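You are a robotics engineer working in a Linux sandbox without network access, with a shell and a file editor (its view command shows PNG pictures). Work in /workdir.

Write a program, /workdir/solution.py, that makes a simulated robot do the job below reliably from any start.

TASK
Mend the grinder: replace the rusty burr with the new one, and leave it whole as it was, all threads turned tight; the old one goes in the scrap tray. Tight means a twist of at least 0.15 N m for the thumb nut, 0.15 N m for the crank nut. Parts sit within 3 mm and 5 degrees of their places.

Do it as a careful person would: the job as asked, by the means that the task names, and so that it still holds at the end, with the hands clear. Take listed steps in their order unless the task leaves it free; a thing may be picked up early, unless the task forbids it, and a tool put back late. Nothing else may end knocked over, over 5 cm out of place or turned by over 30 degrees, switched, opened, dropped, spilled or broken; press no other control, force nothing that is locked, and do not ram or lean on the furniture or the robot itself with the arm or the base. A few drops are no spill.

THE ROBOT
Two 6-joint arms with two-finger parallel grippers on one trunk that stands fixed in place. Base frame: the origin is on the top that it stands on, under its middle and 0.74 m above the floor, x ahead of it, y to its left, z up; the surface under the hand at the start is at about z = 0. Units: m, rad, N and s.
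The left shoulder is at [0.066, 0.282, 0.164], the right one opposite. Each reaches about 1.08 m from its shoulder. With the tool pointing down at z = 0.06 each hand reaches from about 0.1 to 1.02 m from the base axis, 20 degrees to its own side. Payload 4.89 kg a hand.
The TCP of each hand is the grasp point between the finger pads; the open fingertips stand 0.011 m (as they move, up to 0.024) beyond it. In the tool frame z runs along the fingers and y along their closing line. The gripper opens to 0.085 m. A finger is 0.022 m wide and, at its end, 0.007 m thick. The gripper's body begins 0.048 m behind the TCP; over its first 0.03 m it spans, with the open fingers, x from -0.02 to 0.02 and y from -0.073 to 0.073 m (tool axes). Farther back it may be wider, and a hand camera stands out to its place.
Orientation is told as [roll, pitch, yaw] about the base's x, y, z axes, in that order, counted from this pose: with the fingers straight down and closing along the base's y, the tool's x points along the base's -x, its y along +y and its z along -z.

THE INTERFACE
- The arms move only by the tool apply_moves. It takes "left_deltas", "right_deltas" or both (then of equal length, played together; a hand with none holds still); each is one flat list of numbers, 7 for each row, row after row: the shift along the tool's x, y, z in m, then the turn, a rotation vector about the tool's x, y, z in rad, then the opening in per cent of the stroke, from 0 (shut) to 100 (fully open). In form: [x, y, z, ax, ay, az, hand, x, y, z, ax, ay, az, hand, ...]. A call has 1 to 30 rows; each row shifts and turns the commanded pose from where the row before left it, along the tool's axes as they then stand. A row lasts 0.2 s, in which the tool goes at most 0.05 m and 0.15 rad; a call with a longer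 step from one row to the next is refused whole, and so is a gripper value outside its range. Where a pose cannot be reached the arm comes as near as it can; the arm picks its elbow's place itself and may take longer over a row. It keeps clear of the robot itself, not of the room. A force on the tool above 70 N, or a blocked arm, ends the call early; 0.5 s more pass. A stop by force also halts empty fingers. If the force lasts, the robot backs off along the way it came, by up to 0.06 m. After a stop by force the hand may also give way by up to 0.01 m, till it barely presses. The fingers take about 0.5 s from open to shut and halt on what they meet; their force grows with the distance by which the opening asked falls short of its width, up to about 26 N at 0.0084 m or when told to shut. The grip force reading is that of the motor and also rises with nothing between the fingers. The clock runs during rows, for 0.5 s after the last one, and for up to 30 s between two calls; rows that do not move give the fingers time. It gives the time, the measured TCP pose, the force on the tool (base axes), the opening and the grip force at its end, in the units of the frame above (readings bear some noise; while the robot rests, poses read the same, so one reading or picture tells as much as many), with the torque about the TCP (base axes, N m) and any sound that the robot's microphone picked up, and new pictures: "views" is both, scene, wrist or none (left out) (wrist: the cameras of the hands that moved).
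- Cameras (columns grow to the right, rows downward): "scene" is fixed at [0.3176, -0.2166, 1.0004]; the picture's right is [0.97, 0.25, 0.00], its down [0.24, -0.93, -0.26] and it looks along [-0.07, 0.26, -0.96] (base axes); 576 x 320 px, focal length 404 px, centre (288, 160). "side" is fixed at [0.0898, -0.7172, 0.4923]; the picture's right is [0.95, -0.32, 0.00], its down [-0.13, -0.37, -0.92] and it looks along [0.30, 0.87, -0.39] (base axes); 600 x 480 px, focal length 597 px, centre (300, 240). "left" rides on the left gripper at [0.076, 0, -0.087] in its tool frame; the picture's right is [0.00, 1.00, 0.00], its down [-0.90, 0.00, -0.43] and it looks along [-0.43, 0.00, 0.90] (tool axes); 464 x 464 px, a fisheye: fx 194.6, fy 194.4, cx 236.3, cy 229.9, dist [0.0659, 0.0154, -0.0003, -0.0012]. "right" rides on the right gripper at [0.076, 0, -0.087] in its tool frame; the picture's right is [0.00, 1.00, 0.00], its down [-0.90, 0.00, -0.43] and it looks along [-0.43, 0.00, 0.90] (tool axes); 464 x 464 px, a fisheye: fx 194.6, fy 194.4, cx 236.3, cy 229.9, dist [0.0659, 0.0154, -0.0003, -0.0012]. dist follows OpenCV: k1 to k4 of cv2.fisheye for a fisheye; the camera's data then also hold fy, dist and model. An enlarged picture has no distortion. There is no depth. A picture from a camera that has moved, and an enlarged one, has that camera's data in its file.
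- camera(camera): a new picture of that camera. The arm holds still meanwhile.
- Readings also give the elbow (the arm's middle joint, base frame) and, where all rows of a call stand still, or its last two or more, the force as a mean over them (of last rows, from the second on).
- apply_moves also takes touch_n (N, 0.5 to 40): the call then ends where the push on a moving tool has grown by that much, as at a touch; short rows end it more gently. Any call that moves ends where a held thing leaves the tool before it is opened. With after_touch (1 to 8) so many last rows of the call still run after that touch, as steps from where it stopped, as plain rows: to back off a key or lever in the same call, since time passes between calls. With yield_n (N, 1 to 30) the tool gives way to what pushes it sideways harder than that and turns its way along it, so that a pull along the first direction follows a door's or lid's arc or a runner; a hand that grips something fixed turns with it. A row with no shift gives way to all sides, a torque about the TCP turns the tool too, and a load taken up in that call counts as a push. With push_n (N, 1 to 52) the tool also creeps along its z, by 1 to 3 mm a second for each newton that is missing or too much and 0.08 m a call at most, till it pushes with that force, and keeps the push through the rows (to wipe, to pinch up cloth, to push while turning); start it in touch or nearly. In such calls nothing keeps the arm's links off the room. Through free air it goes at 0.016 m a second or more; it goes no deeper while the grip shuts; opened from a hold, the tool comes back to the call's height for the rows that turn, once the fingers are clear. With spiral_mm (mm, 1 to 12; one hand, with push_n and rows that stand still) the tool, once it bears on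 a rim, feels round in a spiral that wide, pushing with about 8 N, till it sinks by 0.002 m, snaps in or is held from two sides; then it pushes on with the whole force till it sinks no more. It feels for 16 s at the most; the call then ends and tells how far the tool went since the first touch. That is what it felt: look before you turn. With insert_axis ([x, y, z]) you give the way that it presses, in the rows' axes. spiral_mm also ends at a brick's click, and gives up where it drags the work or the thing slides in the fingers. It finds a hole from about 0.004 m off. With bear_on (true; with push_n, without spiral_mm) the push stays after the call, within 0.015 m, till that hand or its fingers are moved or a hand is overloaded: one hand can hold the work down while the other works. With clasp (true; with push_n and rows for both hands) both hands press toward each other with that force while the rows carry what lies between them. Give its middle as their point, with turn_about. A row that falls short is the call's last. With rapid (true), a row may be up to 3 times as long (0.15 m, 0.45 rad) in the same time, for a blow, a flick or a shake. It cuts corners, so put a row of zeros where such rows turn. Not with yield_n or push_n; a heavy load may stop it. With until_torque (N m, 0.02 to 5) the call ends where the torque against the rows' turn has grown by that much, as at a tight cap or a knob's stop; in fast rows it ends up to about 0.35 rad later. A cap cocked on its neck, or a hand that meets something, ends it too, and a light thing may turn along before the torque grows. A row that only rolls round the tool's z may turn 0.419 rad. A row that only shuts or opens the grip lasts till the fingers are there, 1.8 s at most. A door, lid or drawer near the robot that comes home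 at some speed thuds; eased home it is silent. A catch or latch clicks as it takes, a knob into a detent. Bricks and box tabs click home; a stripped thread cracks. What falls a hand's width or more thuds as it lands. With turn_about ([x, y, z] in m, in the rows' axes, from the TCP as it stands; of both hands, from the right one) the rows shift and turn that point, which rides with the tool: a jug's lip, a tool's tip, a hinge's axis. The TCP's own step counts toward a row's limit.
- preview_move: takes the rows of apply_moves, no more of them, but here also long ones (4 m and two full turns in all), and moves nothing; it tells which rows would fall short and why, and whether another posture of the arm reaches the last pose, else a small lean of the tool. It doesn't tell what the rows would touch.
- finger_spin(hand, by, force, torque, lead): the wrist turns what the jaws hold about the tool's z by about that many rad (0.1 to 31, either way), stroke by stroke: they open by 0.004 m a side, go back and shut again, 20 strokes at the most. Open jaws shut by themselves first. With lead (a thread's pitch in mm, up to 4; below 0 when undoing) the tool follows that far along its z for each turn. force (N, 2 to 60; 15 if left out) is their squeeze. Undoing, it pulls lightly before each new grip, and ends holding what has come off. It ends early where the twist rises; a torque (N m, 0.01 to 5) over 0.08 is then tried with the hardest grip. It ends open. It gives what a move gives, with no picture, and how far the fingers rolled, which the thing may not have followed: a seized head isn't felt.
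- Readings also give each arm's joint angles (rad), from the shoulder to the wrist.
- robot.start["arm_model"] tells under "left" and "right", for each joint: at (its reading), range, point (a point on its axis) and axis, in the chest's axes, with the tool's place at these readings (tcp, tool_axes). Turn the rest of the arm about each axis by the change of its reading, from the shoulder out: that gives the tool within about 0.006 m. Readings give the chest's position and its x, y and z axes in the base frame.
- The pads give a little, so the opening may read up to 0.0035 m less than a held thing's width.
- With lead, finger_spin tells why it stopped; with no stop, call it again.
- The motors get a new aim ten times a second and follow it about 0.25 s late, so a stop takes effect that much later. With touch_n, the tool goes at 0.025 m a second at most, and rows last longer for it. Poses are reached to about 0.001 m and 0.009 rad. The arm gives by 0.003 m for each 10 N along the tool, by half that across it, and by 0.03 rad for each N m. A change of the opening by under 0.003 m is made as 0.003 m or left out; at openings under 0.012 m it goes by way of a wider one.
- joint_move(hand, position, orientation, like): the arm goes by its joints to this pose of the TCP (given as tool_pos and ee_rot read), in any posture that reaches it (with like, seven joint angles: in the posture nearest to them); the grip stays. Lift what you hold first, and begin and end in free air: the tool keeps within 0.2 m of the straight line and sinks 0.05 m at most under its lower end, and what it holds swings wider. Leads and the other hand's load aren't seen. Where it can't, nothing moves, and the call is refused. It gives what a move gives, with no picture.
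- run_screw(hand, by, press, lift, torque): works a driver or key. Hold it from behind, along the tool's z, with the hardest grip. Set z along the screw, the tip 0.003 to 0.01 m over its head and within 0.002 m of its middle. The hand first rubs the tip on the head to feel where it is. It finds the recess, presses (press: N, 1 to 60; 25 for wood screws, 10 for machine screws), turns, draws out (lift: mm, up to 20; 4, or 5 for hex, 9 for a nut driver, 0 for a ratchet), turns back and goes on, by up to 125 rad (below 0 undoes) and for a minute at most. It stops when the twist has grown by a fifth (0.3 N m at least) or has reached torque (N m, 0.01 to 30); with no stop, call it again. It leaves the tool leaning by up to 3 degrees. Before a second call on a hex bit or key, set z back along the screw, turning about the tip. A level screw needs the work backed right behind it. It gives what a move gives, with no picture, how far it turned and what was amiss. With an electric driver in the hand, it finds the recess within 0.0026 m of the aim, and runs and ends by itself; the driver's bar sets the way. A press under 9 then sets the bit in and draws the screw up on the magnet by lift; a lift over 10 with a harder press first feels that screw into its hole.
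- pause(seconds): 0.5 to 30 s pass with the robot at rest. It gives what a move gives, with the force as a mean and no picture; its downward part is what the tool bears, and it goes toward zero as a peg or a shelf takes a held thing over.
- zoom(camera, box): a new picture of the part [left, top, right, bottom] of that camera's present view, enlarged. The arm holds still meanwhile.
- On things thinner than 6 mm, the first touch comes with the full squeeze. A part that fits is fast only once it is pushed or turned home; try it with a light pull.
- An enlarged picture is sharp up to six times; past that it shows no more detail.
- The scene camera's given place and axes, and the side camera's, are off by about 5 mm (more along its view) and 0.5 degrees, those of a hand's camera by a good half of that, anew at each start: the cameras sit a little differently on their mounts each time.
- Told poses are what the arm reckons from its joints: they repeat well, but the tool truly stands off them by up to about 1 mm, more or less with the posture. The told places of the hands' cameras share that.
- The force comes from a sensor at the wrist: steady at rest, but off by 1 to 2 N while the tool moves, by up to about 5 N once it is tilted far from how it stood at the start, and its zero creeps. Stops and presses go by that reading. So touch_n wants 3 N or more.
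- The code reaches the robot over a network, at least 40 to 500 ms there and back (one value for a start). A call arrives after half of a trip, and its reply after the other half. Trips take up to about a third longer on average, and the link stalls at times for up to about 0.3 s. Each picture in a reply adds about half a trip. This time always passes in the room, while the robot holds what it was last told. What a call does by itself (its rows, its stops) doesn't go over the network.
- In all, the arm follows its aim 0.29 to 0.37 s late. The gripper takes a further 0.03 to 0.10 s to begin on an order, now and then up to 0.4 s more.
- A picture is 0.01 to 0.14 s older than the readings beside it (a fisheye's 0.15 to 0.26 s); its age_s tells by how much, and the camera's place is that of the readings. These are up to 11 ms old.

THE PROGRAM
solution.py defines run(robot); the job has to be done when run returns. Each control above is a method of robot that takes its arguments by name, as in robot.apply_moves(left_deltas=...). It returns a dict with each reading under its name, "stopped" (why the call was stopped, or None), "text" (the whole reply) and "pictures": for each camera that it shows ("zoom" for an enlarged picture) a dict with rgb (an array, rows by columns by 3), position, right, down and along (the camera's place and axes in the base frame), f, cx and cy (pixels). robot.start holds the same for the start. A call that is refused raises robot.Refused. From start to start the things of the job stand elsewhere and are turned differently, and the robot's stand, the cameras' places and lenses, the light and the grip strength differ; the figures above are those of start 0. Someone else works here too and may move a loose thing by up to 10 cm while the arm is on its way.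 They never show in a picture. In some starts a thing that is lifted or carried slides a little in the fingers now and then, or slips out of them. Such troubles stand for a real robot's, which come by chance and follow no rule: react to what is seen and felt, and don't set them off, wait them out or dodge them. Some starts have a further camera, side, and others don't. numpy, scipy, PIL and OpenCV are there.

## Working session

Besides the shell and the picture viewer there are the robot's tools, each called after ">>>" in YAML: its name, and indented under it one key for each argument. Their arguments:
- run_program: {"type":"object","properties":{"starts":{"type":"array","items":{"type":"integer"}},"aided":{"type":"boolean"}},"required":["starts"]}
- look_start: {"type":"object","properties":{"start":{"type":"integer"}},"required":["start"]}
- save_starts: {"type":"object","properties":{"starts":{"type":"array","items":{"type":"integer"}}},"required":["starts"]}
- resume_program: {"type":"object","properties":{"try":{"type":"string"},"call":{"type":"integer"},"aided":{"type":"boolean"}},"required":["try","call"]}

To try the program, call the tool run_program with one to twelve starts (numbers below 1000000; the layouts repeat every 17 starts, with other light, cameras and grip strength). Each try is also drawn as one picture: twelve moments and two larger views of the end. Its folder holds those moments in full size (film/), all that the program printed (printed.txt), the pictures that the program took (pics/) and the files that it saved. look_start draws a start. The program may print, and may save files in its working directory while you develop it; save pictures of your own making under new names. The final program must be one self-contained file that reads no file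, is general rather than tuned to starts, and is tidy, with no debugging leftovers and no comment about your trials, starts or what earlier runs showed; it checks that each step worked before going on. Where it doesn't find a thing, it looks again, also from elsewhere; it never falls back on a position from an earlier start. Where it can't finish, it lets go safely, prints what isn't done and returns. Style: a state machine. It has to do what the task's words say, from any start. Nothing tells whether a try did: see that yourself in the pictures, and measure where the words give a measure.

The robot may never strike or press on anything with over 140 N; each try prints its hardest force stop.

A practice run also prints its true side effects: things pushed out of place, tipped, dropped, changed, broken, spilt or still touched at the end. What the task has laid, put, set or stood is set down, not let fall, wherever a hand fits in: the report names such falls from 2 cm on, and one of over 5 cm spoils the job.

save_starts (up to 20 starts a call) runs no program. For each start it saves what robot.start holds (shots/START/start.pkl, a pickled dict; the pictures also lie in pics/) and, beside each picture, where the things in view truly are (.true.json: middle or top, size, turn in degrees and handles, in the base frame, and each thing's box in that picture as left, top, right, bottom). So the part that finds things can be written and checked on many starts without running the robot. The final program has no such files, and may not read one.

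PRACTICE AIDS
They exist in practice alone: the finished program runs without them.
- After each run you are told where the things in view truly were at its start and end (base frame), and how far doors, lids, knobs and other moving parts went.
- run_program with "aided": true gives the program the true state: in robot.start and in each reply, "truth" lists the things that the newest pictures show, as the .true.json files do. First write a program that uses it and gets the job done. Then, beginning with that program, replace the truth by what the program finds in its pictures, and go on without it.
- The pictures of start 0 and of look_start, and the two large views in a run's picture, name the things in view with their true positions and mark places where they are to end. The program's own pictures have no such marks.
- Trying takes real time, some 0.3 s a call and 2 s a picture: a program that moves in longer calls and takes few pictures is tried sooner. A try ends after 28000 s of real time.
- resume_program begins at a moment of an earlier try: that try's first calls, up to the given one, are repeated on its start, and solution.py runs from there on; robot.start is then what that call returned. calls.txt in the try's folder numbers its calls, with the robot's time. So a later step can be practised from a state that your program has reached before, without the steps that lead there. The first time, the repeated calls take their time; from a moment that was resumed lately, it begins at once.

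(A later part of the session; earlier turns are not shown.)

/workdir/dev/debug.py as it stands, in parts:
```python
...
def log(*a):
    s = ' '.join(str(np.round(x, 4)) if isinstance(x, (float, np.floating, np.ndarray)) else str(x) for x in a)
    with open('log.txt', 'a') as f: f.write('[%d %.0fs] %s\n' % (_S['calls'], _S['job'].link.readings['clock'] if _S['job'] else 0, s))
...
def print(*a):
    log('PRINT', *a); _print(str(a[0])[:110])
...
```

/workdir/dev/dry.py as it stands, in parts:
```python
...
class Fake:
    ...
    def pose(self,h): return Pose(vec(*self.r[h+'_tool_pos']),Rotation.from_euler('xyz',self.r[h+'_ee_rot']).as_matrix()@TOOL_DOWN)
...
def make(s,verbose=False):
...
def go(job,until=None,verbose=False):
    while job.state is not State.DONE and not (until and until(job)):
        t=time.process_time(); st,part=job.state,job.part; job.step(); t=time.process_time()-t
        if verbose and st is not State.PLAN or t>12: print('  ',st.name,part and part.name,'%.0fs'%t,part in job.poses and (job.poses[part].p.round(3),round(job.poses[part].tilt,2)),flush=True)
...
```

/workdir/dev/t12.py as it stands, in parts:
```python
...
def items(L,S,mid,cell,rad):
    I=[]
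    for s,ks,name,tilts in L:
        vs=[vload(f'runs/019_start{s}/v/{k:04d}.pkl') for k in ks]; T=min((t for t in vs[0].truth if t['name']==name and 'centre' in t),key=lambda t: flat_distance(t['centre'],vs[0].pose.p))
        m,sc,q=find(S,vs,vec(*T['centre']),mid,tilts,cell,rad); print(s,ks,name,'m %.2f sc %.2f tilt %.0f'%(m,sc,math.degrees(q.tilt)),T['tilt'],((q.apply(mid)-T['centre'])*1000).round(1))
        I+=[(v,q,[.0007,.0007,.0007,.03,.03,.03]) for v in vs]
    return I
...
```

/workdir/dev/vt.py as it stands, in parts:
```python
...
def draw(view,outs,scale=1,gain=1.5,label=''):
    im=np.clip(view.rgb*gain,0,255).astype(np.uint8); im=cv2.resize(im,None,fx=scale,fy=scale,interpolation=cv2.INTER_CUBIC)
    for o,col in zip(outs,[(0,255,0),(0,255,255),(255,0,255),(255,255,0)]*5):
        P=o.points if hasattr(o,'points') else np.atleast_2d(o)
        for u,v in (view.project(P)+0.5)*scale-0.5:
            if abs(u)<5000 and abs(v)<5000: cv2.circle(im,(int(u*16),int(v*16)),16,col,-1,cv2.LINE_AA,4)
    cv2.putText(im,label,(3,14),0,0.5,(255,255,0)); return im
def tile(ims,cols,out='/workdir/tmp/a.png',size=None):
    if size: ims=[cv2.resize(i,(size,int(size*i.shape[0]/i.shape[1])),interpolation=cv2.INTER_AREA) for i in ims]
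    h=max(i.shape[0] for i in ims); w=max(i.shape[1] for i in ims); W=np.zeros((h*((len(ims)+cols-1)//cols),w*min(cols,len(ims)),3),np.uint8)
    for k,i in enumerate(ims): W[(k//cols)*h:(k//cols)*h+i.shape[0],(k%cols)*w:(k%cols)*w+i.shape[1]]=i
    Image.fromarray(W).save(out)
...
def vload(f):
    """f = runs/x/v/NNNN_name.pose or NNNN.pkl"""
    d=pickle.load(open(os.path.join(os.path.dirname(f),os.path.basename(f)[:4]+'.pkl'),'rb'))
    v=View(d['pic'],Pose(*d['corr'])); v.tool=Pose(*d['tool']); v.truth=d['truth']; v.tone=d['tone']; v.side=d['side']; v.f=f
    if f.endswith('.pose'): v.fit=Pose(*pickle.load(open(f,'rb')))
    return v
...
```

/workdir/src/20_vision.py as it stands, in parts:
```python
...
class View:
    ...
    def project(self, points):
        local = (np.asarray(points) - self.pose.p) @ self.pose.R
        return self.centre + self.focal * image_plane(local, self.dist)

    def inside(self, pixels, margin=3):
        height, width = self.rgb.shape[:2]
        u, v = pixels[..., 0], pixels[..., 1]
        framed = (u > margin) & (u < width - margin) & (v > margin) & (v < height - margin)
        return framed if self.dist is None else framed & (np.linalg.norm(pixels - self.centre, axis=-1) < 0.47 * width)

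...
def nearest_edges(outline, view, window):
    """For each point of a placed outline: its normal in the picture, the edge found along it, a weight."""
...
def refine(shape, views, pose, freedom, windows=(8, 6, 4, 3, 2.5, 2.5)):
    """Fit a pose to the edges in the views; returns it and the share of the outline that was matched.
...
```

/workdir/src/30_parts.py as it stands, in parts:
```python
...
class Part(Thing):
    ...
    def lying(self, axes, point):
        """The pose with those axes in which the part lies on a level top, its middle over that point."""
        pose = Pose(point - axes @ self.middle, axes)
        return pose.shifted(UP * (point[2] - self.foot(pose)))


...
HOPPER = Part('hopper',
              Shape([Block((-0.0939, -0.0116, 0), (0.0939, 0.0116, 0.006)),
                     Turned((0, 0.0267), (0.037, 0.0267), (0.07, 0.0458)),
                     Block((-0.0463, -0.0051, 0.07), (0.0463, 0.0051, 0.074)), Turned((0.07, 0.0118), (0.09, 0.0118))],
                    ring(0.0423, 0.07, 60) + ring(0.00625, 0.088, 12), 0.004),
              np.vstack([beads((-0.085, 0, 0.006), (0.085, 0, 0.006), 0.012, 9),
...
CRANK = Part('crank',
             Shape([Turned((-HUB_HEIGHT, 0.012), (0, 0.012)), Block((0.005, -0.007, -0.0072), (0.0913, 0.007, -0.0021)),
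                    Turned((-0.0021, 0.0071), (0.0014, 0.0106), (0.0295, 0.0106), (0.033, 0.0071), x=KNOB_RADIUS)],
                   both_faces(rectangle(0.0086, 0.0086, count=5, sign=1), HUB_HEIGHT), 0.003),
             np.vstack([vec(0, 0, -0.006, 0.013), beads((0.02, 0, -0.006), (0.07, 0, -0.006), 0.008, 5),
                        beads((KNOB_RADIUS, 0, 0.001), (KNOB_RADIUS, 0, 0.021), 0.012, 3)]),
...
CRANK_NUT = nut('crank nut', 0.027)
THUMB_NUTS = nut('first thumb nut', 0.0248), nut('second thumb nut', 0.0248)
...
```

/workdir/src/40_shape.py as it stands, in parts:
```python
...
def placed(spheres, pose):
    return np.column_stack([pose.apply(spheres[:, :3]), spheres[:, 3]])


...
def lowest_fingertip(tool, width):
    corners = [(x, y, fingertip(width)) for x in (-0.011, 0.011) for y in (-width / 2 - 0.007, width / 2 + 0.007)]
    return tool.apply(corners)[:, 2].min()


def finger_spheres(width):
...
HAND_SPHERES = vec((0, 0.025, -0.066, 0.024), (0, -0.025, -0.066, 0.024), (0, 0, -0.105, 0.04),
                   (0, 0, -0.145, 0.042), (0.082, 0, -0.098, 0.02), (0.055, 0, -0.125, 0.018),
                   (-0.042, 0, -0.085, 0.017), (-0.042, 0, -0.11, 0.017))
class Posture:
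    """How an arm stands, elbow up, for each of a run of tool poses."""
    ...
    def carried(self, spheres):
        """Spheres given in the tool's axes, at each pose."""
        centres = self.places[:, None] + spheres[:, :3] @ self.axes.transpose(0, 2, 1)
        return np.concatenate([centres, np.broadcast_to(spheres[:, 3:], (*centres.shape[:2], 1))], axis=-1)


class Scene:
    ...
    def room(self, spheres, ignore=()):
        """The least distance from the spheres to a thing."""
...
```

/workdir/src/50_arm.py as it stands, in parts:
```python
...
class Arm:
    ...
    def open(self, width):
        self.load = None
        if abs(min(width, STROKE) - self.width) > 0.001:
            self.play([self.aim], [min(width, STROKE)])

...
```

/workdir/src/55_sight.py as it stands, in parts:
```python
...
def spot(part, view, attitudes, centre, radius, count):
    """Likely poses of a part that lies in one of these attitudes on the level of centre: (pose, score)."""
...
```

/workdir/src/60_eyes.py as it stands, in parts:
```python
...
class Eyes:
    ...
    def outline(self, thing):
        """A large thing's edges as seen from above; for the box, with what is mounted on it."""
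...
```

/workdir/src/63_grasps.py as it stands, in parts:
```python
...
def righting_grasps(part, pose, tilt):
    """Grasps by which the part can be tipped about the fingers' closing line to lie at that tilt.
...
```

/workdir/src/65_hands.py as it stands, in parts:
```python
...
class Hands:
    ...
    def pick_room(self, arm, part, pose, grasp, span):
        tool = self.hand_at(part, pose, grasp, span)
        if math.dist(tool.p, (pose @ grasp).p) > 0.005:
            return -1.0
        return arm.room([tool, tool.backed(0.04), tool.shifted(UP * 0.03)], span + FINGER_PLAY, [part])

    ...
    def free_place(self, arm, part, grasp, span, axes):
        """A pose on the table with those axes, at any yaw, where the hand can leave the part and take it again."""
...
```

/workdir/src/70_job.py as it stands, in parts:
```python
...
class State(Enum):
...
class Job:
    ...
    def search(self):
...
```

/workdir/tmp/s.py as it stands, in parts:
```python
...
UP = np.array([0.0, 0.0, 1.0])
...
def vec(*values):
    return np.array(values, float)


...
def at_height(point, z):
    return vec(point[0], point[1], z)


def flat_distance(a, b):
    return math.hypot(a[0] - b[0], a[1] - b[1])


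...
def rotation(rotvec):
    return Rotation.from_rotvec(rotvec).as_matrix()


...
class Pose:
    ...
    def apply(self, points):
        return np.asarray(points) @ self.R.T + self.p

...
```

```bash
cd /workdir; cat > dev/t25.py <<'E'
import sys; sys.argv=['x']; exec(open('/workdir/dev/dry.py').read().split("if __name__")[0])
job=make(2); go(job,lambda j: j.state is State.PUT_ON); H=job.hands; P=job.poses
def pitch(tool): return math.degrees(math.acos(-tool.R[2,2]))*np.sign(tool.R[2,0])
for part,t in ((NEW_BURR,106),(NEW_BURR,180),(CRANK_NUT,90),(CRANK_NUT,180),(THUMB_NUTS[0],90),(HOPPER,75),(HOPPER,150),(CRANK,91),(CRANK,-91)):
    old=P[part]; pose=P[part]=part.lying(rotation(UP*-.75)@rotation(vec(math.radians(t),0,0)),vec(.398,.3,0)); t0=time.time()
    for tilt in (0,math.acos(part.rests[1][2,2])):
        G=righting_grasps(part,pose,tilt); print(part.name,t,'->',round(math.degrees(tilt)),len(G),'%.1fs'%(time.time()-t0))
        for g,axes in G[:6 if tilt==0 or t>140 else 0]:
            goal=part.lying(axes,vec(.398,.3,0))
            print('    pitch %.0f -> %.0f'%(pitch(pose@g),pitch(goal@g)),'pick',[round(H.pick_room(a,part,pose,g,part.handle[-1]),3) for a in job.arms],'tip %.4f %.4f'%(lowest_fingertip(pose@g,part.handle[-1]),lowest_fingertip(goal@g,part.handle[-1])))
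    P[part]=old
E
OMP_NUM_THREADS=1 python3 dev/t25.py
```

```text
new burr 106 -> 0 14 0.0s
    pitch 52 -> -54 pick [-1.0, -1.0] tip 0.0021 -0.0004
    pitch -52 -> 54 pick [-1.0, -1.0] tip 0.0021 -0.0004
    pitch 45 -> -61 pick [-1.0, -1.0] tip 0.0017 -0.0013
    pitch -45 -> 61 pick [-1.0, -1.0] tip 0.0017 -0.0013
    pitch 37 -> -69 pick [-1.0, -1.0] tip 0.0057 -0.0020
    pitch -37 -> 69 pick [-1.0, -1.0] tip 0.0057 -0.0020
new burr 106 -> 106 42 0.2s
new burr 180 -> 0 0 0.0s
new burr 180 -> 106 264 0.9s
    pitch -37 -> 37 pick [0.051, -1.0] tip 0.0114 0.0030
    pitch -37 -> 37 pick [0.039, -1.0] tip 0.0114 0.0029
    pitch -37 -> 37 pick [0.025, -1.0] tip 0.0114 0.0029
    pitch -37 -> 37 pick [-1.0, -0.013] tip 0.0114 0.0029
    pitch -37 -> 37 pick [-1.0, -0.02] tip 0.0114 0.0030
    pitch -37 -> 37 pick [-1.0, 0.015] tip 0.0114 0.0029
crank nut 90 -> 0 18 0.1s
    pitch 52 -> -38 pick [-1.0, -1.0] tip 0.0011 -0.0020
    pitch -52 -> 38 pick [-1.0, -1.0] tip 0.0011 -0.0020
    pitch -30 -> 60 pick [-1.0, -1.0] tip 0.0018 -0.0013
    pitch 30 -> -60 pick [-1.0, -1.0] tip 0.0018 -0.0013
    pitch 22 -> -68 pick [-1.0, -1.0] tip 0.0030 -0.0011
    pitch -22 -> 68 pick [-1.0, -1.0] tip 0.0030 -0.0011
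crank nut 90 -> 90 42 0.2s
crank nut 180 -> 0 0 0.0s
crank nut 180 -> 90 72 0.5s
    pitch 30 -> -60 pick [-1.0, -1.0] tip 0.0011 -0.0017
    pitch 30 -> -60 pick [-1.0, -1.0] tip 0.0011 -0.0017
    pitch 30 -> -60 pick [-1.0, -1.0] tip 0.0011 -0.0017
    pitch -30 -> 60 pick [-1.0, -1.0] tip 0.0011 -0.0017
    pitch -30 -> 60 pick [-1.0, -1.0] tip 0.0011 -0.0017
    pitch 30 -> -60 pick [-1.0, -1.0] tip 0.0011 -0.0018
first thumb nut 90 -> 0 18 0.0s
    pitch -22 -> 68 pick [-1.0, -1.0] tip 0.0019 -0.0011
    pitch 22 -> -68 pick [-1.0, -1.0] tip 0.0019 -0.0011
    pitch 15 -> -75 pick [-1.0, -1.0] tip 0.0033 -0.0007
    pitch -15 -> 75 pick [-1.0, -1.0] tip 0.0033 -0.0007
    pitch 45 -> -45 pick [-1.0, -1.0] tip 0.0018 -0.0011
    pitch -45 -> 45 pick [-1.0, -1.0] tip 0.0018 -0.0011
first thumb nut 90 -> 90 42 0.2s
hopper 75 -> 0 4 0.1s
    pitch -7 -> 68 pick [0.057, 0.047] tip 0.0219 0.0104
    pitch 7 -> -68 pick [0.057, -1.0] tip 0.0219 0.0104
    pitch -0 -> -75 pick [0.059, -1.0] tip 0.0233 0.0110
    pitch -0 -> 75 pick [0.059, 0.022] tip 0.0233 0.0110
hopper 75 -> 75 13 0.4s
hopper 150 -> 0 2 0.0s
    pitch 74 -> -76 pick [-1.0, -1.0] tip 0.0500 0.0111
    pitch -74 -> 76 pick [-1.0, -1.0] tip 0.0500 0.0111
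hopper 150 -> 75 12 0.1s
    pitch -37 -> 38 pick [0.05, -0.032] tip 0.0396 0.0138
    pitch 37 -> -38 pick [0.054, -1.0] tip 0.0468 0.0209
    pitch -45 -> 30 pick [0.041, -0.017] tip 0.0475 0.0200
    pitch 45 -> -30 pick [0.051, -1.0] tip 0.0475 0.0200
    pitch -52 -> 23 pick [0.027, -0.006] tip 0.0507 0.0225
    pitch 52 -> -23 pick [0.051, -1.0] tip 0.0507 0.0225
crank 91 -> 0 18 0.1s
    pitch -74 -> 17 pick [-1.0, -1.0] tip 0.0014 0.0143
    pitch 74 -> -17 pick [-1.0, -1.0] tip 0.0014 0.0143
    pitch 60 -> -31 pick [-1.0, -1.0] tip 0.0011 0.0155
    pitch -60 -> 31 pick [-1.0, -1.0] tip 0.0011 0.0155
    pitch 45 -> -46 pick [-1.0, -1.0] tip 0.0010 0.0175
    pitch -45 -> 46 pick [-1.0, -1.0] tip 0.0010 0.0175
crank 91 -> 91 36 0.2s
crank -91 -> 0 18 0.0s
    pitch 74 -> -17 pick [-1.0, -1.0] tip 0.0014 0.0143
    pitch -74 -> 17 pick [-1.0, -1.0] tip 0.0014 0.0143
    pitch 60 -> -31 pick [-1.0, -1.0] tip 0.0011 0.0155
    pitch -60 -> 31 pick [-1.0, -1.0] tip 0.0011 0.0155
    pitch 45 -> -46 pick [-1.0, -1.0] tip 0.0010 0.0175
    pitch -45 -> 46 pick [-1.0, -1.0] tip 0.0010 0.0175
crank -91 -> 91 36 0.2s
```

```bash
cd /workdir; cat > dev/t25.py <<'E'
import sys; sys.argv=['x']; exec(open('/workdir/dev/dry.py').read().split("if __name__")[0])
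job=make(2); go(job,lambda j: j.state is State.PUT_ON); H=job.hands; P=job.poses
print({k.name:v.p[:2].round(2) for k,v in P.items()})
def pitch(tool): return math.degrees(math.acos(-tool.R[2,2]))*np.sign(tool.R[2,0])
def why(arm,tool,span,part):
    po=Posture(arm.side,[tool]); f=po.carried(finger_spheres(span)); b=np.hstack([po.carried(HAND_SPHERES),po.wrist])
    return 'slack %.2f fing %.3f body %.3f table %.3f/%.3f'%(po.slack,job.scene.room(f,[part]),job.scene.room(b,[part]),(f@vec(0,0,1,-1)).min(),(b@vec(0,0,1,-1)).min())
for part,t,xy,yaw in ((NEW_BURR,106,(.398,.228),-43),(NEW_BURR,106,(.225,.348),-99),(CRANK_NUT,90,(.3,-.25),157)):
    old=P[part]; pose=P[part]=part.lying(rotation(UP*math.radians(yaw))@rotation(vec(math.radians(t),0,0)),vec(*xy,0)); t0=time.time()
    G=righting_grasps(part,pose,0); print(part.name,t,len(G))
    for g,axes in G[:8]:
        goal=part.lying(axes,vec(.398,.3,0)); r=[round(H.pick_room(a,part,pose,g,part.handle[-1]),3) for a in job.arms]
        try: t0=time.time(); pl=H.free_place(job.left,part,g,part.handle[-1],axes).p[:2]
        except NoRoom: pl=None
        print('    pitch %.0f -> %.0f'%(pitch(pose@g),pitch(goal@g)),r,why(job.left,pose@g,part.handle[-1]+.02,part),pl,'%.0fs'%(time.time()-t0))
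    P[part]=old
E
OMP_NUM_THREADS=1 python3 dev/t25.py
```

```text
{'box': array([0.39, 0.06]), 'scrap tray': array([ 0.37, -0.16]), 'spares board': array([0.36, 0.33]), 'leaflet': array([0.54, 0.08]), 'spindle': array([0.39, 0.06]), 'crank nut': array([0.32, 0.2 ]), 'rusty burr': array([ 0.37, -0.16]), 'first thumb nut': array([ 0.28, -0.05]), 'second thumb nut': array([0.28, 0.15]), 'hopper': array([0.2, 0.1]), 'crank': array([0.47, 0.24]), 'new burr': array([0.28, 0.33])}
new burr 106 14
    pitch 52 -> -54 [-1.0, -1.0] slack 0.22 fing -0.020 body -0.004 table 0.005/0.026 None 2s
    pitch -52 -> 54 [-1.0, -1.0] slack 0.22 fing -0.020 body -0.004 table 0.005/-0.001 [0.5  0.35] 1s
    pitch 45 -> -61 [-1.0, -1.0] slack 0.32 fing -0.017 body -0.003 table 0.005/0.039 None 2s
    pitch -45 -> 61 [-1.0, -1.0] slack 0.32 fing -0.017 body -0.003 table 0.005/0.017 [0.5  0.35] 1s
    pitch 37 -> -69 [-1.0, -1.0] slack 0.31 fing -0.011 body -0.001 table 0.009/0.055 None 2s
    pitch -37 -> 69 [-1.0, -1.0] slack 0.31 fing -0.011 body -0.001 table 0.009/0.038 None 2s
    pitch -60 -> 46 [-1.0, -1.0] slack 0.11 fing -0.020 body -0.009 table 0.005/-0.018 [0.4   0.225] 0s
    pitch 60 -> -46 [-1.0, -1.0] slack 0.11 fing -0.020 body -0.009 table 0.003/0.012 [0.4   0.225] 0s
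new burr 106 14
    pitch -52 -> 54 [-1.0, -1.0] slack -1.96 fing 0.047 body 0.106 table 0.005/-0.001 [0.225 0.35 ] 0s
    pitch 52 -> -54 [-1.0, -0.098] slack -1.96 fing 0.047 body 0.106 table 0.005/0.026 None 2s
    pitch 45 -> -61 [-1.0, -0.11] slack -1.61 fing 0.045 body 0.102 table 0.005/0.039 None 2s
    pitch -45 -> 61 [-1.0, -0.11] slack -1.61 fing 0.045 body 0.102 table 0.005/0.017 [0.475 0.4  ] 2s
    pitch 37 -> -69 [-1.0, -0.1] slack -1.12 fing 0.045 body 0.101 table 0.009/0.055 None 2s
    pitch -37 -> 69 [-1.0, -0.1] slack -1.12 fing 0.045 body 0.101 table 0.009/0.038 None 2s
    pitch 60 -> -46 [-1.0, -0.11] slack -2.21 fing 0.046 body 0.107 table 0.005/0.012 [0.4   0.225] 1s
    pitch -60 -> 46 [-1.0, -1.0] slack -2.21 fing 0.046 body 0.107 table 0.005/-0.018 [0.225 0.35 ] 0s
crank nut 90 18
    pitch 52 -> -38 [-1.0, -1.0] slack 0.27 fing 0.001 body -0.019 table 0.003/0.026 [ 0.275 -0.25 ] 0s
    pitch -52 -> 38 [-1.0, -1.0] slack 0.27 fing 0.001 body -0.026 table 0.003/-0.001 [ 0.275 -0.25 ] 0s
    pitch 30 -> -60 [-0.028, 0.035] slack 0.50 fing 0.014 body 0.034 table 0.005/0.060 None 2s
    pitch -30 -> 60 [-0.028, 0.026] slack 0.50 fing 0.014 body 0.026 table 0.005/0.051 [ 0.275 -0.3  ] 0s
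    pitch -22 -> 68 [0.006, 0.04] slack 0.54 fing 0.017 body 0.040 table 0.006/0.065 None 2s
    pitch 22 -> -68 [0.006, 0.04] slack 0.54 fing 0.017 body 0.040 table 0.006/0.065 None 2s
    pitch 15 -> -75 [0.041, 0.045] slack 0.58 fing 0.019 body 0.045 table 0.007/0.069 None 2s
    pitch -15 -> 75 [0.041, 0.045] slack 0.58 fing 0.019 body 0.045 table 0.007/0.069 None 2s
```

```bash
cd /workdir; grep -B6 -A8 "PRINT PUT_ON" runs/023_start22/log.txt | cut -c1-260; n=$(grep "PRINT PUT_ON" runs/023_start22/log.txt | sed 's/\[\([0-9]*\) .*/\1/'); grep -E "^($((n-1))|$n) " runs/023_start22/trace.txt | cut -c1-520; for s in 8 10 12 15 3 17 21 22; do echo "== $s"; grep "stroke\|=====.*FIT" runs/023_start$s/log.txt | awk '/=====/{printf "\n  "; next} {printf "%s/%s%s ", $4, $6, ($7=="RESIST"?"R":"")}' | sed 's/-0\././g'; echo; done
```

```text
[982 1860s]   stroke -0.70 done -0.47 RESIST turns 6.11 T -0.19 Fz 0.8 {'until_torque': 0.34}
[986 1865s]   stroke -0.40 done 0.01 RESIST turns 6.11 T -0.17 Fz 0.4 {'until_torque': 0.18}
[990 1871s]   stroke -0.70 done -0.03 RESIST turns 6.11 T -0.21 Fz 1.0 {'until_torque': 0.34}
[994 1877s]   stroke -0.40 done -0.01 RESIST turns 6.11 T -0.27 Fz 0.5 {'until_torque': 0.18}
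[998 1881s] second thumb nut m=0.89 [463.4 137.4 101. ] yaw -0.0 tilt 0.5 d=[ 0.  -0.9  0. ] | T [0.463, 0.138, 0.101] -137.0 0
[998 1881s] ===== 13 PUT_ON crank
[1000 1891s] PRINT PUT_ON: the right arm fell short
[1000 1891s] ===== 14 RECOVER crank
[1007 1904s] box m=0.78 [381.5 148.3   0.3] yaw 172.6 tilt 0.0 d=[ 0.3 -0.3  0.3] | T [0.382, 0.148, 0.053] -52.0 0
[1007 1904s] ===== 15 SEARCH crank
[1013 1914s] resolve crank m=0.83 [500.5  49.9  21. ] yaw 68.0 tilt 1.7  | T [0.501, 0.051, 0.02] 68.0 3
[1013 1914s] ===== 16 PUT_ON crank
[1013 1914s]    cpu 13
[1016 1932s] box m=0.81 [381.4 148.3   0.2] yaw 172.7 tilt 0.0 d=[-0.1  0.   0.2] | T [0.382, 0.148, 0.053] -52.0 0
[1019 1936s] spindle m=0.95 [381.8 147.7 209. ] yaw -51.5 tilt 0.0 d=[ 0.7 -0.5  0. ] | T [0.382, 0.148, 0.137] -52.0 0
999 apply_moves {'right_deltas': 30} t=1888.8 l [0.4159, 0.4218, 0.4006] [-0.003, 0.0, 0.012] F[-0.1, -0.2, 0.4] T[0.03, -0.04, -0.01] w0.0393 q-0.38 | r [0.4326, -0.32, 0.4007] [0.0, 0.002, 0.431] F[0.2, 0.3, 0.3] T[-0.06, 0.04, 0.01] w0.0393 q-0.524 []
1000 apply_moves {'right_deltas': 5} t=1890.9 l [0.4159, 0.4218, 0.4006] [-0.003, 0.0, 0.012] F[0.1, -0.4, 0.6] T[0.06, -0.01, -0.01] w0.0393 q-0.38 | r [0.4282, -0.3798, 0.4009] [0.004, 0.002, 0.021] F[0.3, 0.5, 0.4] T[-0.08, 0.06, 0.01] w0.0393 q-0.284 []
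== 8

  .70/.70 .40/.40 .70/.70 .40/.23R .70/.22R .40/.08R .70/.13R .40/.09R 
  .23/.23 .23/.23 .23/.23 .23/.23 .23/.23 .23/.23 .23/.23 .23/.23 .23/.23 .23/.09R .23/.15R .23/.11R .23/.23 .23/.17R 
  .70/.70 .40/.40 .70/.70 .40/.09R .70/.39R .40/.40 .70/.70 .40/.03R .70/.64R .40/.04R 
== 10

  .70/.70 .40/.40 .70/.70 .40/.27R .70/.23R .40/.04R .70/.22R .40/.18R 
  .70/.70 .40/.40 .70/.70 .40/.27R .70/.25R .40/.22R .70/.26R .40/.01R 
  .70/.70 .40/.40 .70/.70 .40/.12R .70/.23R .40/.40 .70/.70 .40/.15R .70/.70 .40/.12R 
== 12

  
  
  .70/.70 .40/.40 .70/.70 .40/.24R .70/.50R .40/.02R .70/.70 .40/.00R 
  .70/.70 .40/.40 .70/.70 .40/.20R .70/.35R .40/0.00R .70/.36R .40/.00R 
  .70/.70 .40/.40 .70/.70 .40/.12R .70/.21R .40/.40 .70/.70 .40/.14R .70/.70 .40/.13R 
== 15

  .70/.70 .40/.40 .70/.70 .40/.15R .70/.46R .40/.01R .70/.45R .40/.01R 
  .70/.70 .40/.40 .70/.70 .40/.17R .70/.42R .40/.00R .70/.47R .40/0.01R 
  .70/.70 .40/.40 .70/.70 .40/.12R .70/.22R .40/.40 .70/.70 .40/.03R .70/.70 .40/.11R 
== 3

  .70/.70 .40/.40 .70/.70 .40/.12R .70/.34R .40/.02R .70/.40R .40/.01R 
  .70/.70 .40/.40 .70/.70 .40/.40 .70/.70 .40/.23R .70/.30R .40/.01R .70/.70 .40/.27R 
  .70/.70 .40/.40 .70/.70 .40/.16R .70/.23R .40/.40 .70/.70 .40/.15R .70/.70 .40/.12R 
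== 17

  .70/.70 .40/.40 .70/.70 .40/.29R .70/.53R .40/.03R .70/.06R .40/.03R 
  .70/.70 .40/.40 .70/.70 .40/.30R .70/.22R .40/.22R .70/.26R .40/.25R 
  .70/.70 .40/.40 .70/.70 .40/.15R .70/.21R .40/.40 .70/.70 .40/.16R .70/.70 .40/.14R 
== 21

  .70/.70 .40/.40 .70/.70 .40/.14R .70/.70 .40/.07R .70/.13R .40/.09R 
  .70/.70 .40/.40 .70/.70 .40/.25R .70/.30R .40/0.00R .70/.33R .40/.00R 
  .70/.70 .40/.40 .70/.70 .40/.16R .70/.24R .40/.40 .70/.70 .40/.15R .70/.70 .40/.11R 
== 22

  .70/.70 .40/.40 .70/.70 .40/.31R .70/.20R .40/.01R .70/.05R .40/.03R 
  .70/.70 .40/.40 .70/.70 .40/.28R .70/.47R .40/0.01R .70/.03R .40/.01R 
  .70/.70 .40/.40 .70/.70 .40/.08R .70/.70 .40/.36R .70/.70 .40/.03R 
```

```bash
cd /workdir; grep -h "STOP/SOUND" runs/0[12]*/log.txt | sed 's/^\[[^]]*\] *//; s/[0-9][0-9.]*/N/g' | sort | uniq -c | sort -rn | cut -c1-330 | head -20; grep -ho "\['[^]]*\]$" runs/02*/trace.txt | sed 's/[0-9][0-9.]*/N/g' | sort | uniq -c | sort -rn | cut -c1-260 | head -14
```

```text
    219 STOP/SOUND stopped in row N (left hand): the force on the tool changed by as much []
     52 STOP/SOUND stopped in row N (right hand): the force on the tool changed by as muc []
     26 STOP/SOUND  ['heard: thud']
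     20 STOP/SOUND stopped in row N (left hand): the force on the tool changed by as muc []
     14 STOP/SOUND stopped in row N (left hand): the torque grew by the amount asked; the []
     12 STOP/SOUND  ["left hand out of reach, approached as far as the arm can: row N (row N: the arm would meet the robot's body; short by N m and N rad)"]
      6 STOP/SOUND stopped in row N (left hand): the torque grew by the amount asked; th []
      6 STOP/SOUND stopped in row N (left hand): the force on the tool changed by as much ['head pan, tilt: [-N, N]']
      5 STOP/SOUND stopped in row N (left hand): the held thing left the tool; the comman []
      4 STOP/SOUND stopped in row N (right hand): the torque grew by the amount asked; th []
      3 STOP/SOUND stopped in row N (right hand): the force on the tool changed by as muc ['head pan, tilt: [-N, N]']
      2 STOP/SOUND stopped in row N (left hand): the held thing left the tool; the comman ['heard: thud']
      2 STOP/SOUND stopped in row N (left hand): the force on the tool changed by as much as was asked; the commanded pose now lies on the row's line, as far along as the tool got ["stopped in row N (left hand): the force on the tool changed by as much as was asked; the commanded pose now lies on the row's line, as far along as 
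      2 STOP/SOUND  ['right hand out of reach, approached as far as the arm can: row N (row N: the arm would meet the other arm; short by N m and N rad)']
      1 STOP/SOUND stopped in row N (left hand): the held thing left the tool; the comma ['heard: thud']
      1 STOP/SOUND stopped in row N (left hand): the held thing left the tool; the comma ['head pan, tilt: [N, N]', 'heard: thud']
      1 STOP/SOUND stopped in row N (left hand): the force on the tool changed by as much ['head pan, tilt: [N, N]']
      1 STOP/SOUND  ['heard: thud, thud']
   2142 ['N times; it has an f, cx and cy of its own']
    102 ['stopped in row N (left hand): the torque grew by the amount asked; the commanded pose is now the measured one']
     68 ['taken']
     48 ['stopped in row N (right hand): the torque grew by the amount asked; the commanded pose is now the measured one']
      4 ['stopped in row N (left hand): the held thing left the tool; the commanded pose is now the measured one']
      2 ['heard: thud', 'stopped in row N (left hand): the held thing left the tool; the commanded pose is now the measured one']
      1 ['right hand out of reach, approached as far as the arm can: row N (row N: the arm would meet the other arm; short by N m and N rad)']
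```

```bash
cd /workdir; cat dev/m1.py; ls runs/023_start2/v | sed -n '/^030[0-9]\|^031\|^032/p' | tr '\n' ' '; python3 - <<'E'
exec(open('/workdir/dev/vt.py').read())
ims=[]
for f in ('023_start2/v/0308','023_start2/v/0323','023_start2/v/0390','023_start2/v/0670','023_start18/v/1134','023_start12/v/0718'):
    v=vload('runs/'+f+'.pkl'); ims.append(draw(v,[],gain=1.3,label=f[4:]))
tile(ims,3,size=460)
E
```

```text
exec(open('/workdir/dev/vt.py').read())
ims=[]
for f in sys.argv[3:]:
    if f.endswith('.pkl'): ims.append(draw(vload(f),[],gain=1.4,label=f[-20:]))
    else: ims.append(np.array(Image.open(f)))
tile(ims,int(sys.argv[1]),size=int(sys.argv[2]))
0305.pkl 0305_box.jpg 0305_box.pose 0308.pkl 0311.pkl 0314.pkl 0314_first_thumb_nut.jpg 0314_first_thumb_nut.pose 0317.pkl 0320.pkl 0320_first_thumb_nut.jpg 0320_first_thumb_nut.pose 0323.pkl 0326.pkl 0329.pkl 
```

View /workdir/tmp/a.png

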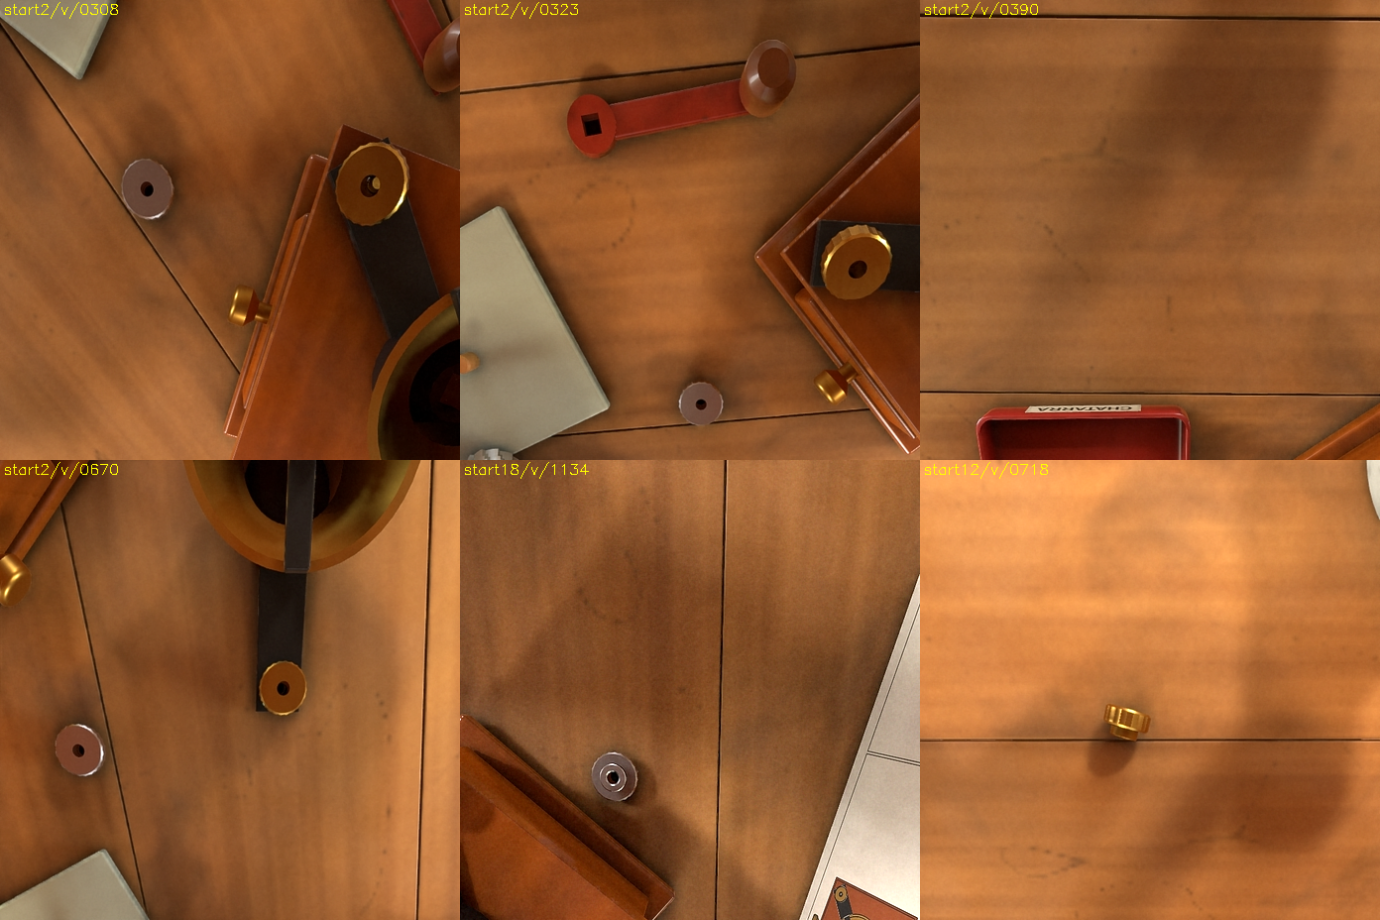

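```bash
cd /workdir; grep -l "meet the other arm" runs/02*/trace.txt | head; grep -B1 -A1 "meet the other arm" runs/02*/trace.txt | cut -c1-420
```

```text
runs/021_start10/trace.txt
runs/021_start10/trace.txt-629 apply_moves {'right_deltas': 30} t=1167.7 l [0.4183, 0.4207, 0.401] [0.002, 0.0, 0.005] F[0.2, 0.5, 0.4] T[-0.09, 0.02, -0.01] w0.0853 q-0.379 | r [0.1376, 0.442, 0.2744] [-0.002, 0.447, -0.522] F[-2.8, 1.8, 0.0] T[-0.28, -0.38, 0.03] w0.0853 q1.74 []
runs/021_start10/trace.txt:630 apply_moves {'right_deltas': 2} t=1168.6 l [0.4184, 0.4205, 0.401] [0.002, 0.0, 0.005] F[0.2, 0.3, 0.2] T[-0.05, 0.0, 0.0] w0.0853 q-0.377 | r [0.1377, 0.442, 0.2627] [-0.002, 0.448, -0.522] F[-2.6, 1.9, -0.3] T[-0.27, -0.36, 0.03] w0.0853 q1.738 ['right hand out of reach, approached as far as the arm can: row 1 (row 1: the arm would meet the other arm; short by 0.02 m and 0.0 rad)']
runs/021_start10/trace.txt-631 apply_moves {'right_deltas': 30} t=1175.5 l [0.4183, 0.4205, 0.4009] [0.003, 0.0, 0.005] F[0.2, 0.4, 0.2] T[-0.07, 0.0, -0.01] w0.0853 q-0.377 | r [0.4192, -0.3808, 0.3665] [0.0, 0.0, 0.002] F[-0.5, 0.7, -0.6] T[-0.11, -0.09, 0.0] w0.0853 q-0.272 []
```

```bash
cd /workdir; cat dev/t14.py | cut -c1-240; grep -h "suspects" runs/023_start*/log.txt | wc -l; ls runs/019_start*/v/*.pkl | wc -l; grep -h DROP runs/019_start*/log.txt | head -5 | cut -c1-250
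```

```text
exec(open('/workdir/dev/vt.py').read())
import time,re,ast
P={'crank':CRANK,'hopper':HOPPER,'crank nut':CRANK_NUT,'first thumb nut':THUMB_NUTS[0],'new burr':NEW_BURR,'rusty burr':OLD_BURR}
MID={CRANK:vec(.042,0,.0098)}
D=[]
for f in sorted(glob.glob('runs/019_start*/log.txt')):
    for l in open(f):
        m=re.search(r"DROP (.*?) \[.*?\] (\{.*\}) (\[.*\])",l)
        if m and m[1] in P: D.append((f[:-8],P[m[1]],ast.literal_eval(m[2]),ast.literal_eval(m[3])))
mode=sys.argv[1]; ims=[]
for d,part,T,ks in D[int(sys.argv[2])::2]:
    vs=[vload(f'{d}/v/{k:04d}.pkl') for k in ks]; c=vec(*T['centre']); t=time.time(); z0=T['foot_top_z'][0]
    tag='%s %-10s tilt %3d z0 %.3f'%(d[14:],part.name[:10],T['tilt'],z0)
    if mode=='spot':
        v=vs[1]; centre=c+vec(.03,.02,0)
        if not v.inside(v.project(c),15): print(tag,'outside'); continue
        F=spot(part,v,part.rests,at_height(centre,.088 if z0>.06 else 0),.15,6)
        G=sorted([(*refine(part.shape,[v],p,(.002,.002,.002,.08,.08,.08),(5,4,3,2.5,2)),s) for p,s in F],key=lambda r:-r[1])
        others=[vec(*t['centre']) for t in v.truth if 'centre' in t and ('nut' in t['name'] or 'burr' in t['name']) and flat_distance(t['centre'],c)>.01]
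        def rep(L):
            L=[(p,s) for p,s in L if flat_distance(p.apply(part.middle),c)<.012 or (flat_distance(p.apply(part.middle),c)>.03 and all(flat_distance(p.apply(part.middle),o)>.02 for o in others))]
            L.sort(key=lambda r:-r[1]); h=[i for i,(p,s) in enumerate(L) if flat_distance(p.apply(part.middle),c)<.012]; m=[s for p,s in L if flat_distance(p.apply(part.middle),c)>.03]
            return 'rank %s %.2f/%.2f'%(h[:1],L[h[0]][1] if h else 0,m[0])
        print(tag,rep(F),'|',rep([(p,m) for p,m,s in G]),'|',rep([(p,(m+s)/2) for p,m,s in G]),'t %.1f'%(time.time()-t))
        if len(ims)<6: ims.append(draw(v,[v.outline(part.shape,p).placed(p) for p,m,s in G[:3]],gain=1.3,label=tag))
    elif len(vs)==4:
        g=part.lying(part.rests[0],at_height(c+vec(.004,-.003,0),.088 if z0>.06 else 0)); q,m=resolve(part,vs[2:],g)
        print(tag,'m %.2f tilt %.0f'%(m,math.degrees(q.tilt)),((q.apply(MID.get(part,part.middle))-c)*1000).round(1),'t %.1f'%(time.time()-t))
if ims: tile(ims,3,out='/workdir/tmp/a%s.png'%sys.argv[2])
52
337
[277 416s] DROP crank nut [0.2885 0.0508 0.2528] {'name': 'crank nut', 'centre': [0.271, 0.034, 0.134], 'size': [0.027, 0.027, 0.014], 'yaw': -52.0, 'tilt': 68, 'foot_top_z': [0.116, 0.152]} [270, 271, 274, 277]
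[306 459s] DROP crank [0.2972 0.1144 0.266 ] {'name': 'grinder crank', 'centre': [0.311, 0.056, 0.108], 'size': [0.108, 0.024, 0.043], 'yaw': -46.0, 'tilt': 3, 'foot_top_z': [0.084, 0.132]} [299, 300, 303, 306]
[272 357s] DROP crank nut [0.3077 0.1582 0.2528] UNSEEN [272]
[300 394s] DROP crank [0.2719 0.0954 0.2653] UNSEEN [300]
[531 660s] DROP first thumb nut [0.2255 0.147  0.1431] UNSEEN [531]
```

```bash
cd /workdir; cat > dev/t26.py <<'E'
exec(open('/workdir/dev/vt.py').read())
import time,re,ast
from scipy.linalg import eigh
P={'crank':CRANK,'hopper':HOPPER,'crank nut':CRANK_NUT,'first thumb nut':THUMB_NUTS[0],'new burr':NEW_BURR,'rusty burr':OLD_BURR}
D=[]
for f in sorted(glob.glob('runs/019_start*/log.txt')):
    for l in open(f):
        m=re.search(r"DROP (.*?) \[.*?\] (\{.*\}) (\[.*\])",l)
        if m and m[1] in P:
            T=ast.literal_eval(m[2]); ks=ast.literal_eval(m[3]); D.append((f'{f[:-8]}/v/{ks[1]:04d}.pkl',P[m[1]],T['centre'],T['tilt'],T['foot_top_z'][0],.15))
N=THUMB_NUTS[0]
for f,p,c,t,z in (('2/v/0308',N,(.398,.137,.108),24,.1),('2/v/0323',N,(.398,.137,.108),24,.1),('2/v/0670',N,(.21,.183,.013),0,0),('18/v/1134',CRANK_NUT,(.329,.101,.007),180,0),('12/v/0718',N,(.122,-.164,.013),90,0),('12/v/0622',N,(.115,-.066,.007),180,0),('6/v/1082',CRANK_NUT,(.471,.128,.007),0,0),('2/v/0803',NEW_BURR,(.255,.449,.016),106,0),('2/v/0754',NEW_BURR,(.245,.39,.015),0,0)):
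    D.append((f'runs/023_start{f}.pkl',p,c,t,z,.1))
def least(shape,v,p):
    o=v.outline(shape,p).placed(p); tol=max(1.2,shape.roughness*v.focal.mean()/np.linalg.norm(v.pose.p-p.p))
    n,found,w=nearest_edges(o,v,max(2.5,round(4*tol)/2)); w=w*(np.abs(((v.project(o.points)-found)*n).sum(1))<tol)
    a=np.arctan2(n[:,1],n[:,0]); d=np.arange(6)*math.pi/6; k=np.abs(np.cos(a[None]-d[:,None]))**6
    return eigh((n.T*w)@n,n.T@n,eigvals_only=True)[0], ((k*w).sum(1)/k.sum(1)).min()
for f,part,c,tilt,z0,R in D[int(sys.argv[1])::2]:
    v=vload(f); c=vec(*c)
    if not v.inside(v.project(c),15): continue
    F=[x for lev in {0,.088 if z0>.06 else 0} for x in spot(part,v,part.rests,at_height(c+vec(.03,.02,0),lev),R,6)]
    G=[refine(part.shape,[v],p,(.002,.002,.002,.08,.08,.08)) for p,s in F]; G=[(p,m,*least(part.shape,v,p)) for p,m in G]
    others=[vec(*t['centre']) for t in (v.truth or []) if 'centre' in t and ('nut' in t['name'] or 'burr' in t['name']) and flat_distance(t['centre'],c)>.01]
    def px(a,b): return np.linalg.norm(v.project(a)-v.project(b))/v.focal[0]*.3
    def rep(L):
        h=[s for p,s in L if px(p.apply(part.middle),c)<.012]; m=[s for p,s in L if px(p.apply(part.middle),c)>.03 and all(px(p.apply(part.middle),o)>.02 for o in others)]
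        return '%.2f/%.2f%s'%(max(h+[0]),max(m+[0]),' ' if max(h+[0])>max(m+[0]) else '!')
    print(f[5:-4],'%-10s tilt %3d z0 %.2f'%(part.name[:10],tilt,z0),*[rep([(g[0],g[i]) for g in G]) for i in (1,2,3)],flush=True)
E
export OMP_NUM_THREADS=1; python3 dev/t26.py 0 > tmp/o0 2>&1 & python3 dev/t26.py 1 > tmp/o1 2>&1; wait; cat tmp/o0 tmp/o1 | sort -k2,3
```

```text
019_start1/v/0300 crank      tilt   3 z0 0.08 0.95/0.75  0.92/0.52  0.88/0.52 
019_start12/v/0307 crank      tilt   3 z0 -0.00 0.86/0.80  0.86/0.46  0.85/0.47 
019_start14/v/0307 crank      tilt  91 z0 -0.00 0.86/0.71  0.73/0.65  0.73/0.64 
019_start16/v/0312 crank      tilt  91 z0 -0.00 0.00/0.73! 0.00/0.53! 0.00/0.51!
019_start4/v/0316 crank      tilt  91 z0 -0.00 0.86/0.71  0.74/0.45  0.67/0.46 
019_start5/v/0321 crank      tilt  78 z0 -0.00 0.61/0.73! 0.48/0.70! 0.46/0.68!
019_start1/v/0271 crank nut  tilt  68 z0 0.12 0.69/0.79! 0.59/0.70! 0.53/0.70!
019_start12/v/0277 crank nut  tilt   0 z0 0.00 0.74/0.72  0.64/0.50  0.62/0.50 
019_start14/v/0274 crank nut  tilt 180 z0 0.00 0.87/0.52  0.83/0.43  0.81/0.38 
019_start16/v/0277 crank nut  tilt  63 z0 0.12 0.71/0.77! 0.59/0.55  0.58/0.55 
019_start4/v/0282 crank nut  tilt   0 z0 0.00 0.73/0.72  0.68/0.51  0.63/0.48 
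019_start5/v/0285 crank nut  tilt   0 z0 0.00 0.91/0.62  0.89/0.42  0.87/0.40 
023_start18/v/1134 crank nut  tilt 180 z0 0.00 0.90/0.71  0.87/0.51  0.85/0.50 
023_start6/v/1082 crank nut  tilt   0 z0 0.00 0.71/0.51  0.65/0.47  0.62/0.44 
019_start12/v/0552 first thum tilt 180 z0 0.00 0.84/0.68  0.73/0.60  0.68/0.55 
019_start14/v/0545 first thum tilt   0 z0 0.00 0.90/0.66  0.87/0.57  0.84/0.55 
019_start4/v/0566 first thum tilt   0 z0 0.00 0.84/0.63  0.81/0.49  0.77/0.45 
019_start5/v/0559 first thum tilt  90 z0 0.00 0.62/0.72! 0.55/0.61! 0.53/0.60!
023_start12/v/0622 first thum tilt 180 z0 0.00 0.86/0.49  0.82/0.38  0.80/0.38 
023_start12/v/0718 first thum tilt  90 z0 0.00 0.83/0.61  0.85/0.26  0.85/0.25 
023_start2/v/0308 first thum tilt  24 z0 0.10 0.62/0.69! 0.58/0.62! 0.53/0.62!
023_start2/v/0323 first thum tilt  24 z0 0.10 0.63/0.78! 0.57/0.62! 0.52/0.63!
023_start2/v/0670 first thum tilt   0 z0 0.00 0.95/0.53  0.93/0.35  0.91/0.34 
019_start10/v/0662 hopper     tilt  67 z0 -0.02 0.86/0.46  0.80/0.41  0.79/0.36 
019_start12/v/0705 hopper     tilt   0 z0 0.09 0.76/0.42  0.75/0.38  0.75/0.37 
019_start16/v/0700 hopper     tilt  75 z0 -0.03 0.91/0.55  0.90/0.36  0.87/0.33 
019_start4/v/0743 hopper     tilt   0 z0 0.09 0.85/0.43  0.83/0.38  0.82/0.37 
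019_start5/v/0714 hopper     tilt  75 z0 -0.03 0.89/0.51  0.82/0.40  0.76/0.38 
023_start2/v/0754 new burr   tilt   0 z0 0.00 0.80/0.45  0.75/0.31  0.65/0.23 
023_start2/v/0803 new burr   tilt 106 z0 0.00 0.87/0.54  0.87/0.41  0.86/0.27 
019_start10/v/0702 rusty burr tilt 106 z0 -0.01 0.78/0.58  0.71/0.52  0.69/0.43 
019_start16/v/0740 rusty burr tilt   0 z0 0.00 1.00/0.62  1.00/0.50  0.99/0.45 
019_start5/v/0751 rusty burr tilt   0 z0 0.00 0.96/0.65  0.96/0.57  0.94/0.49 
```

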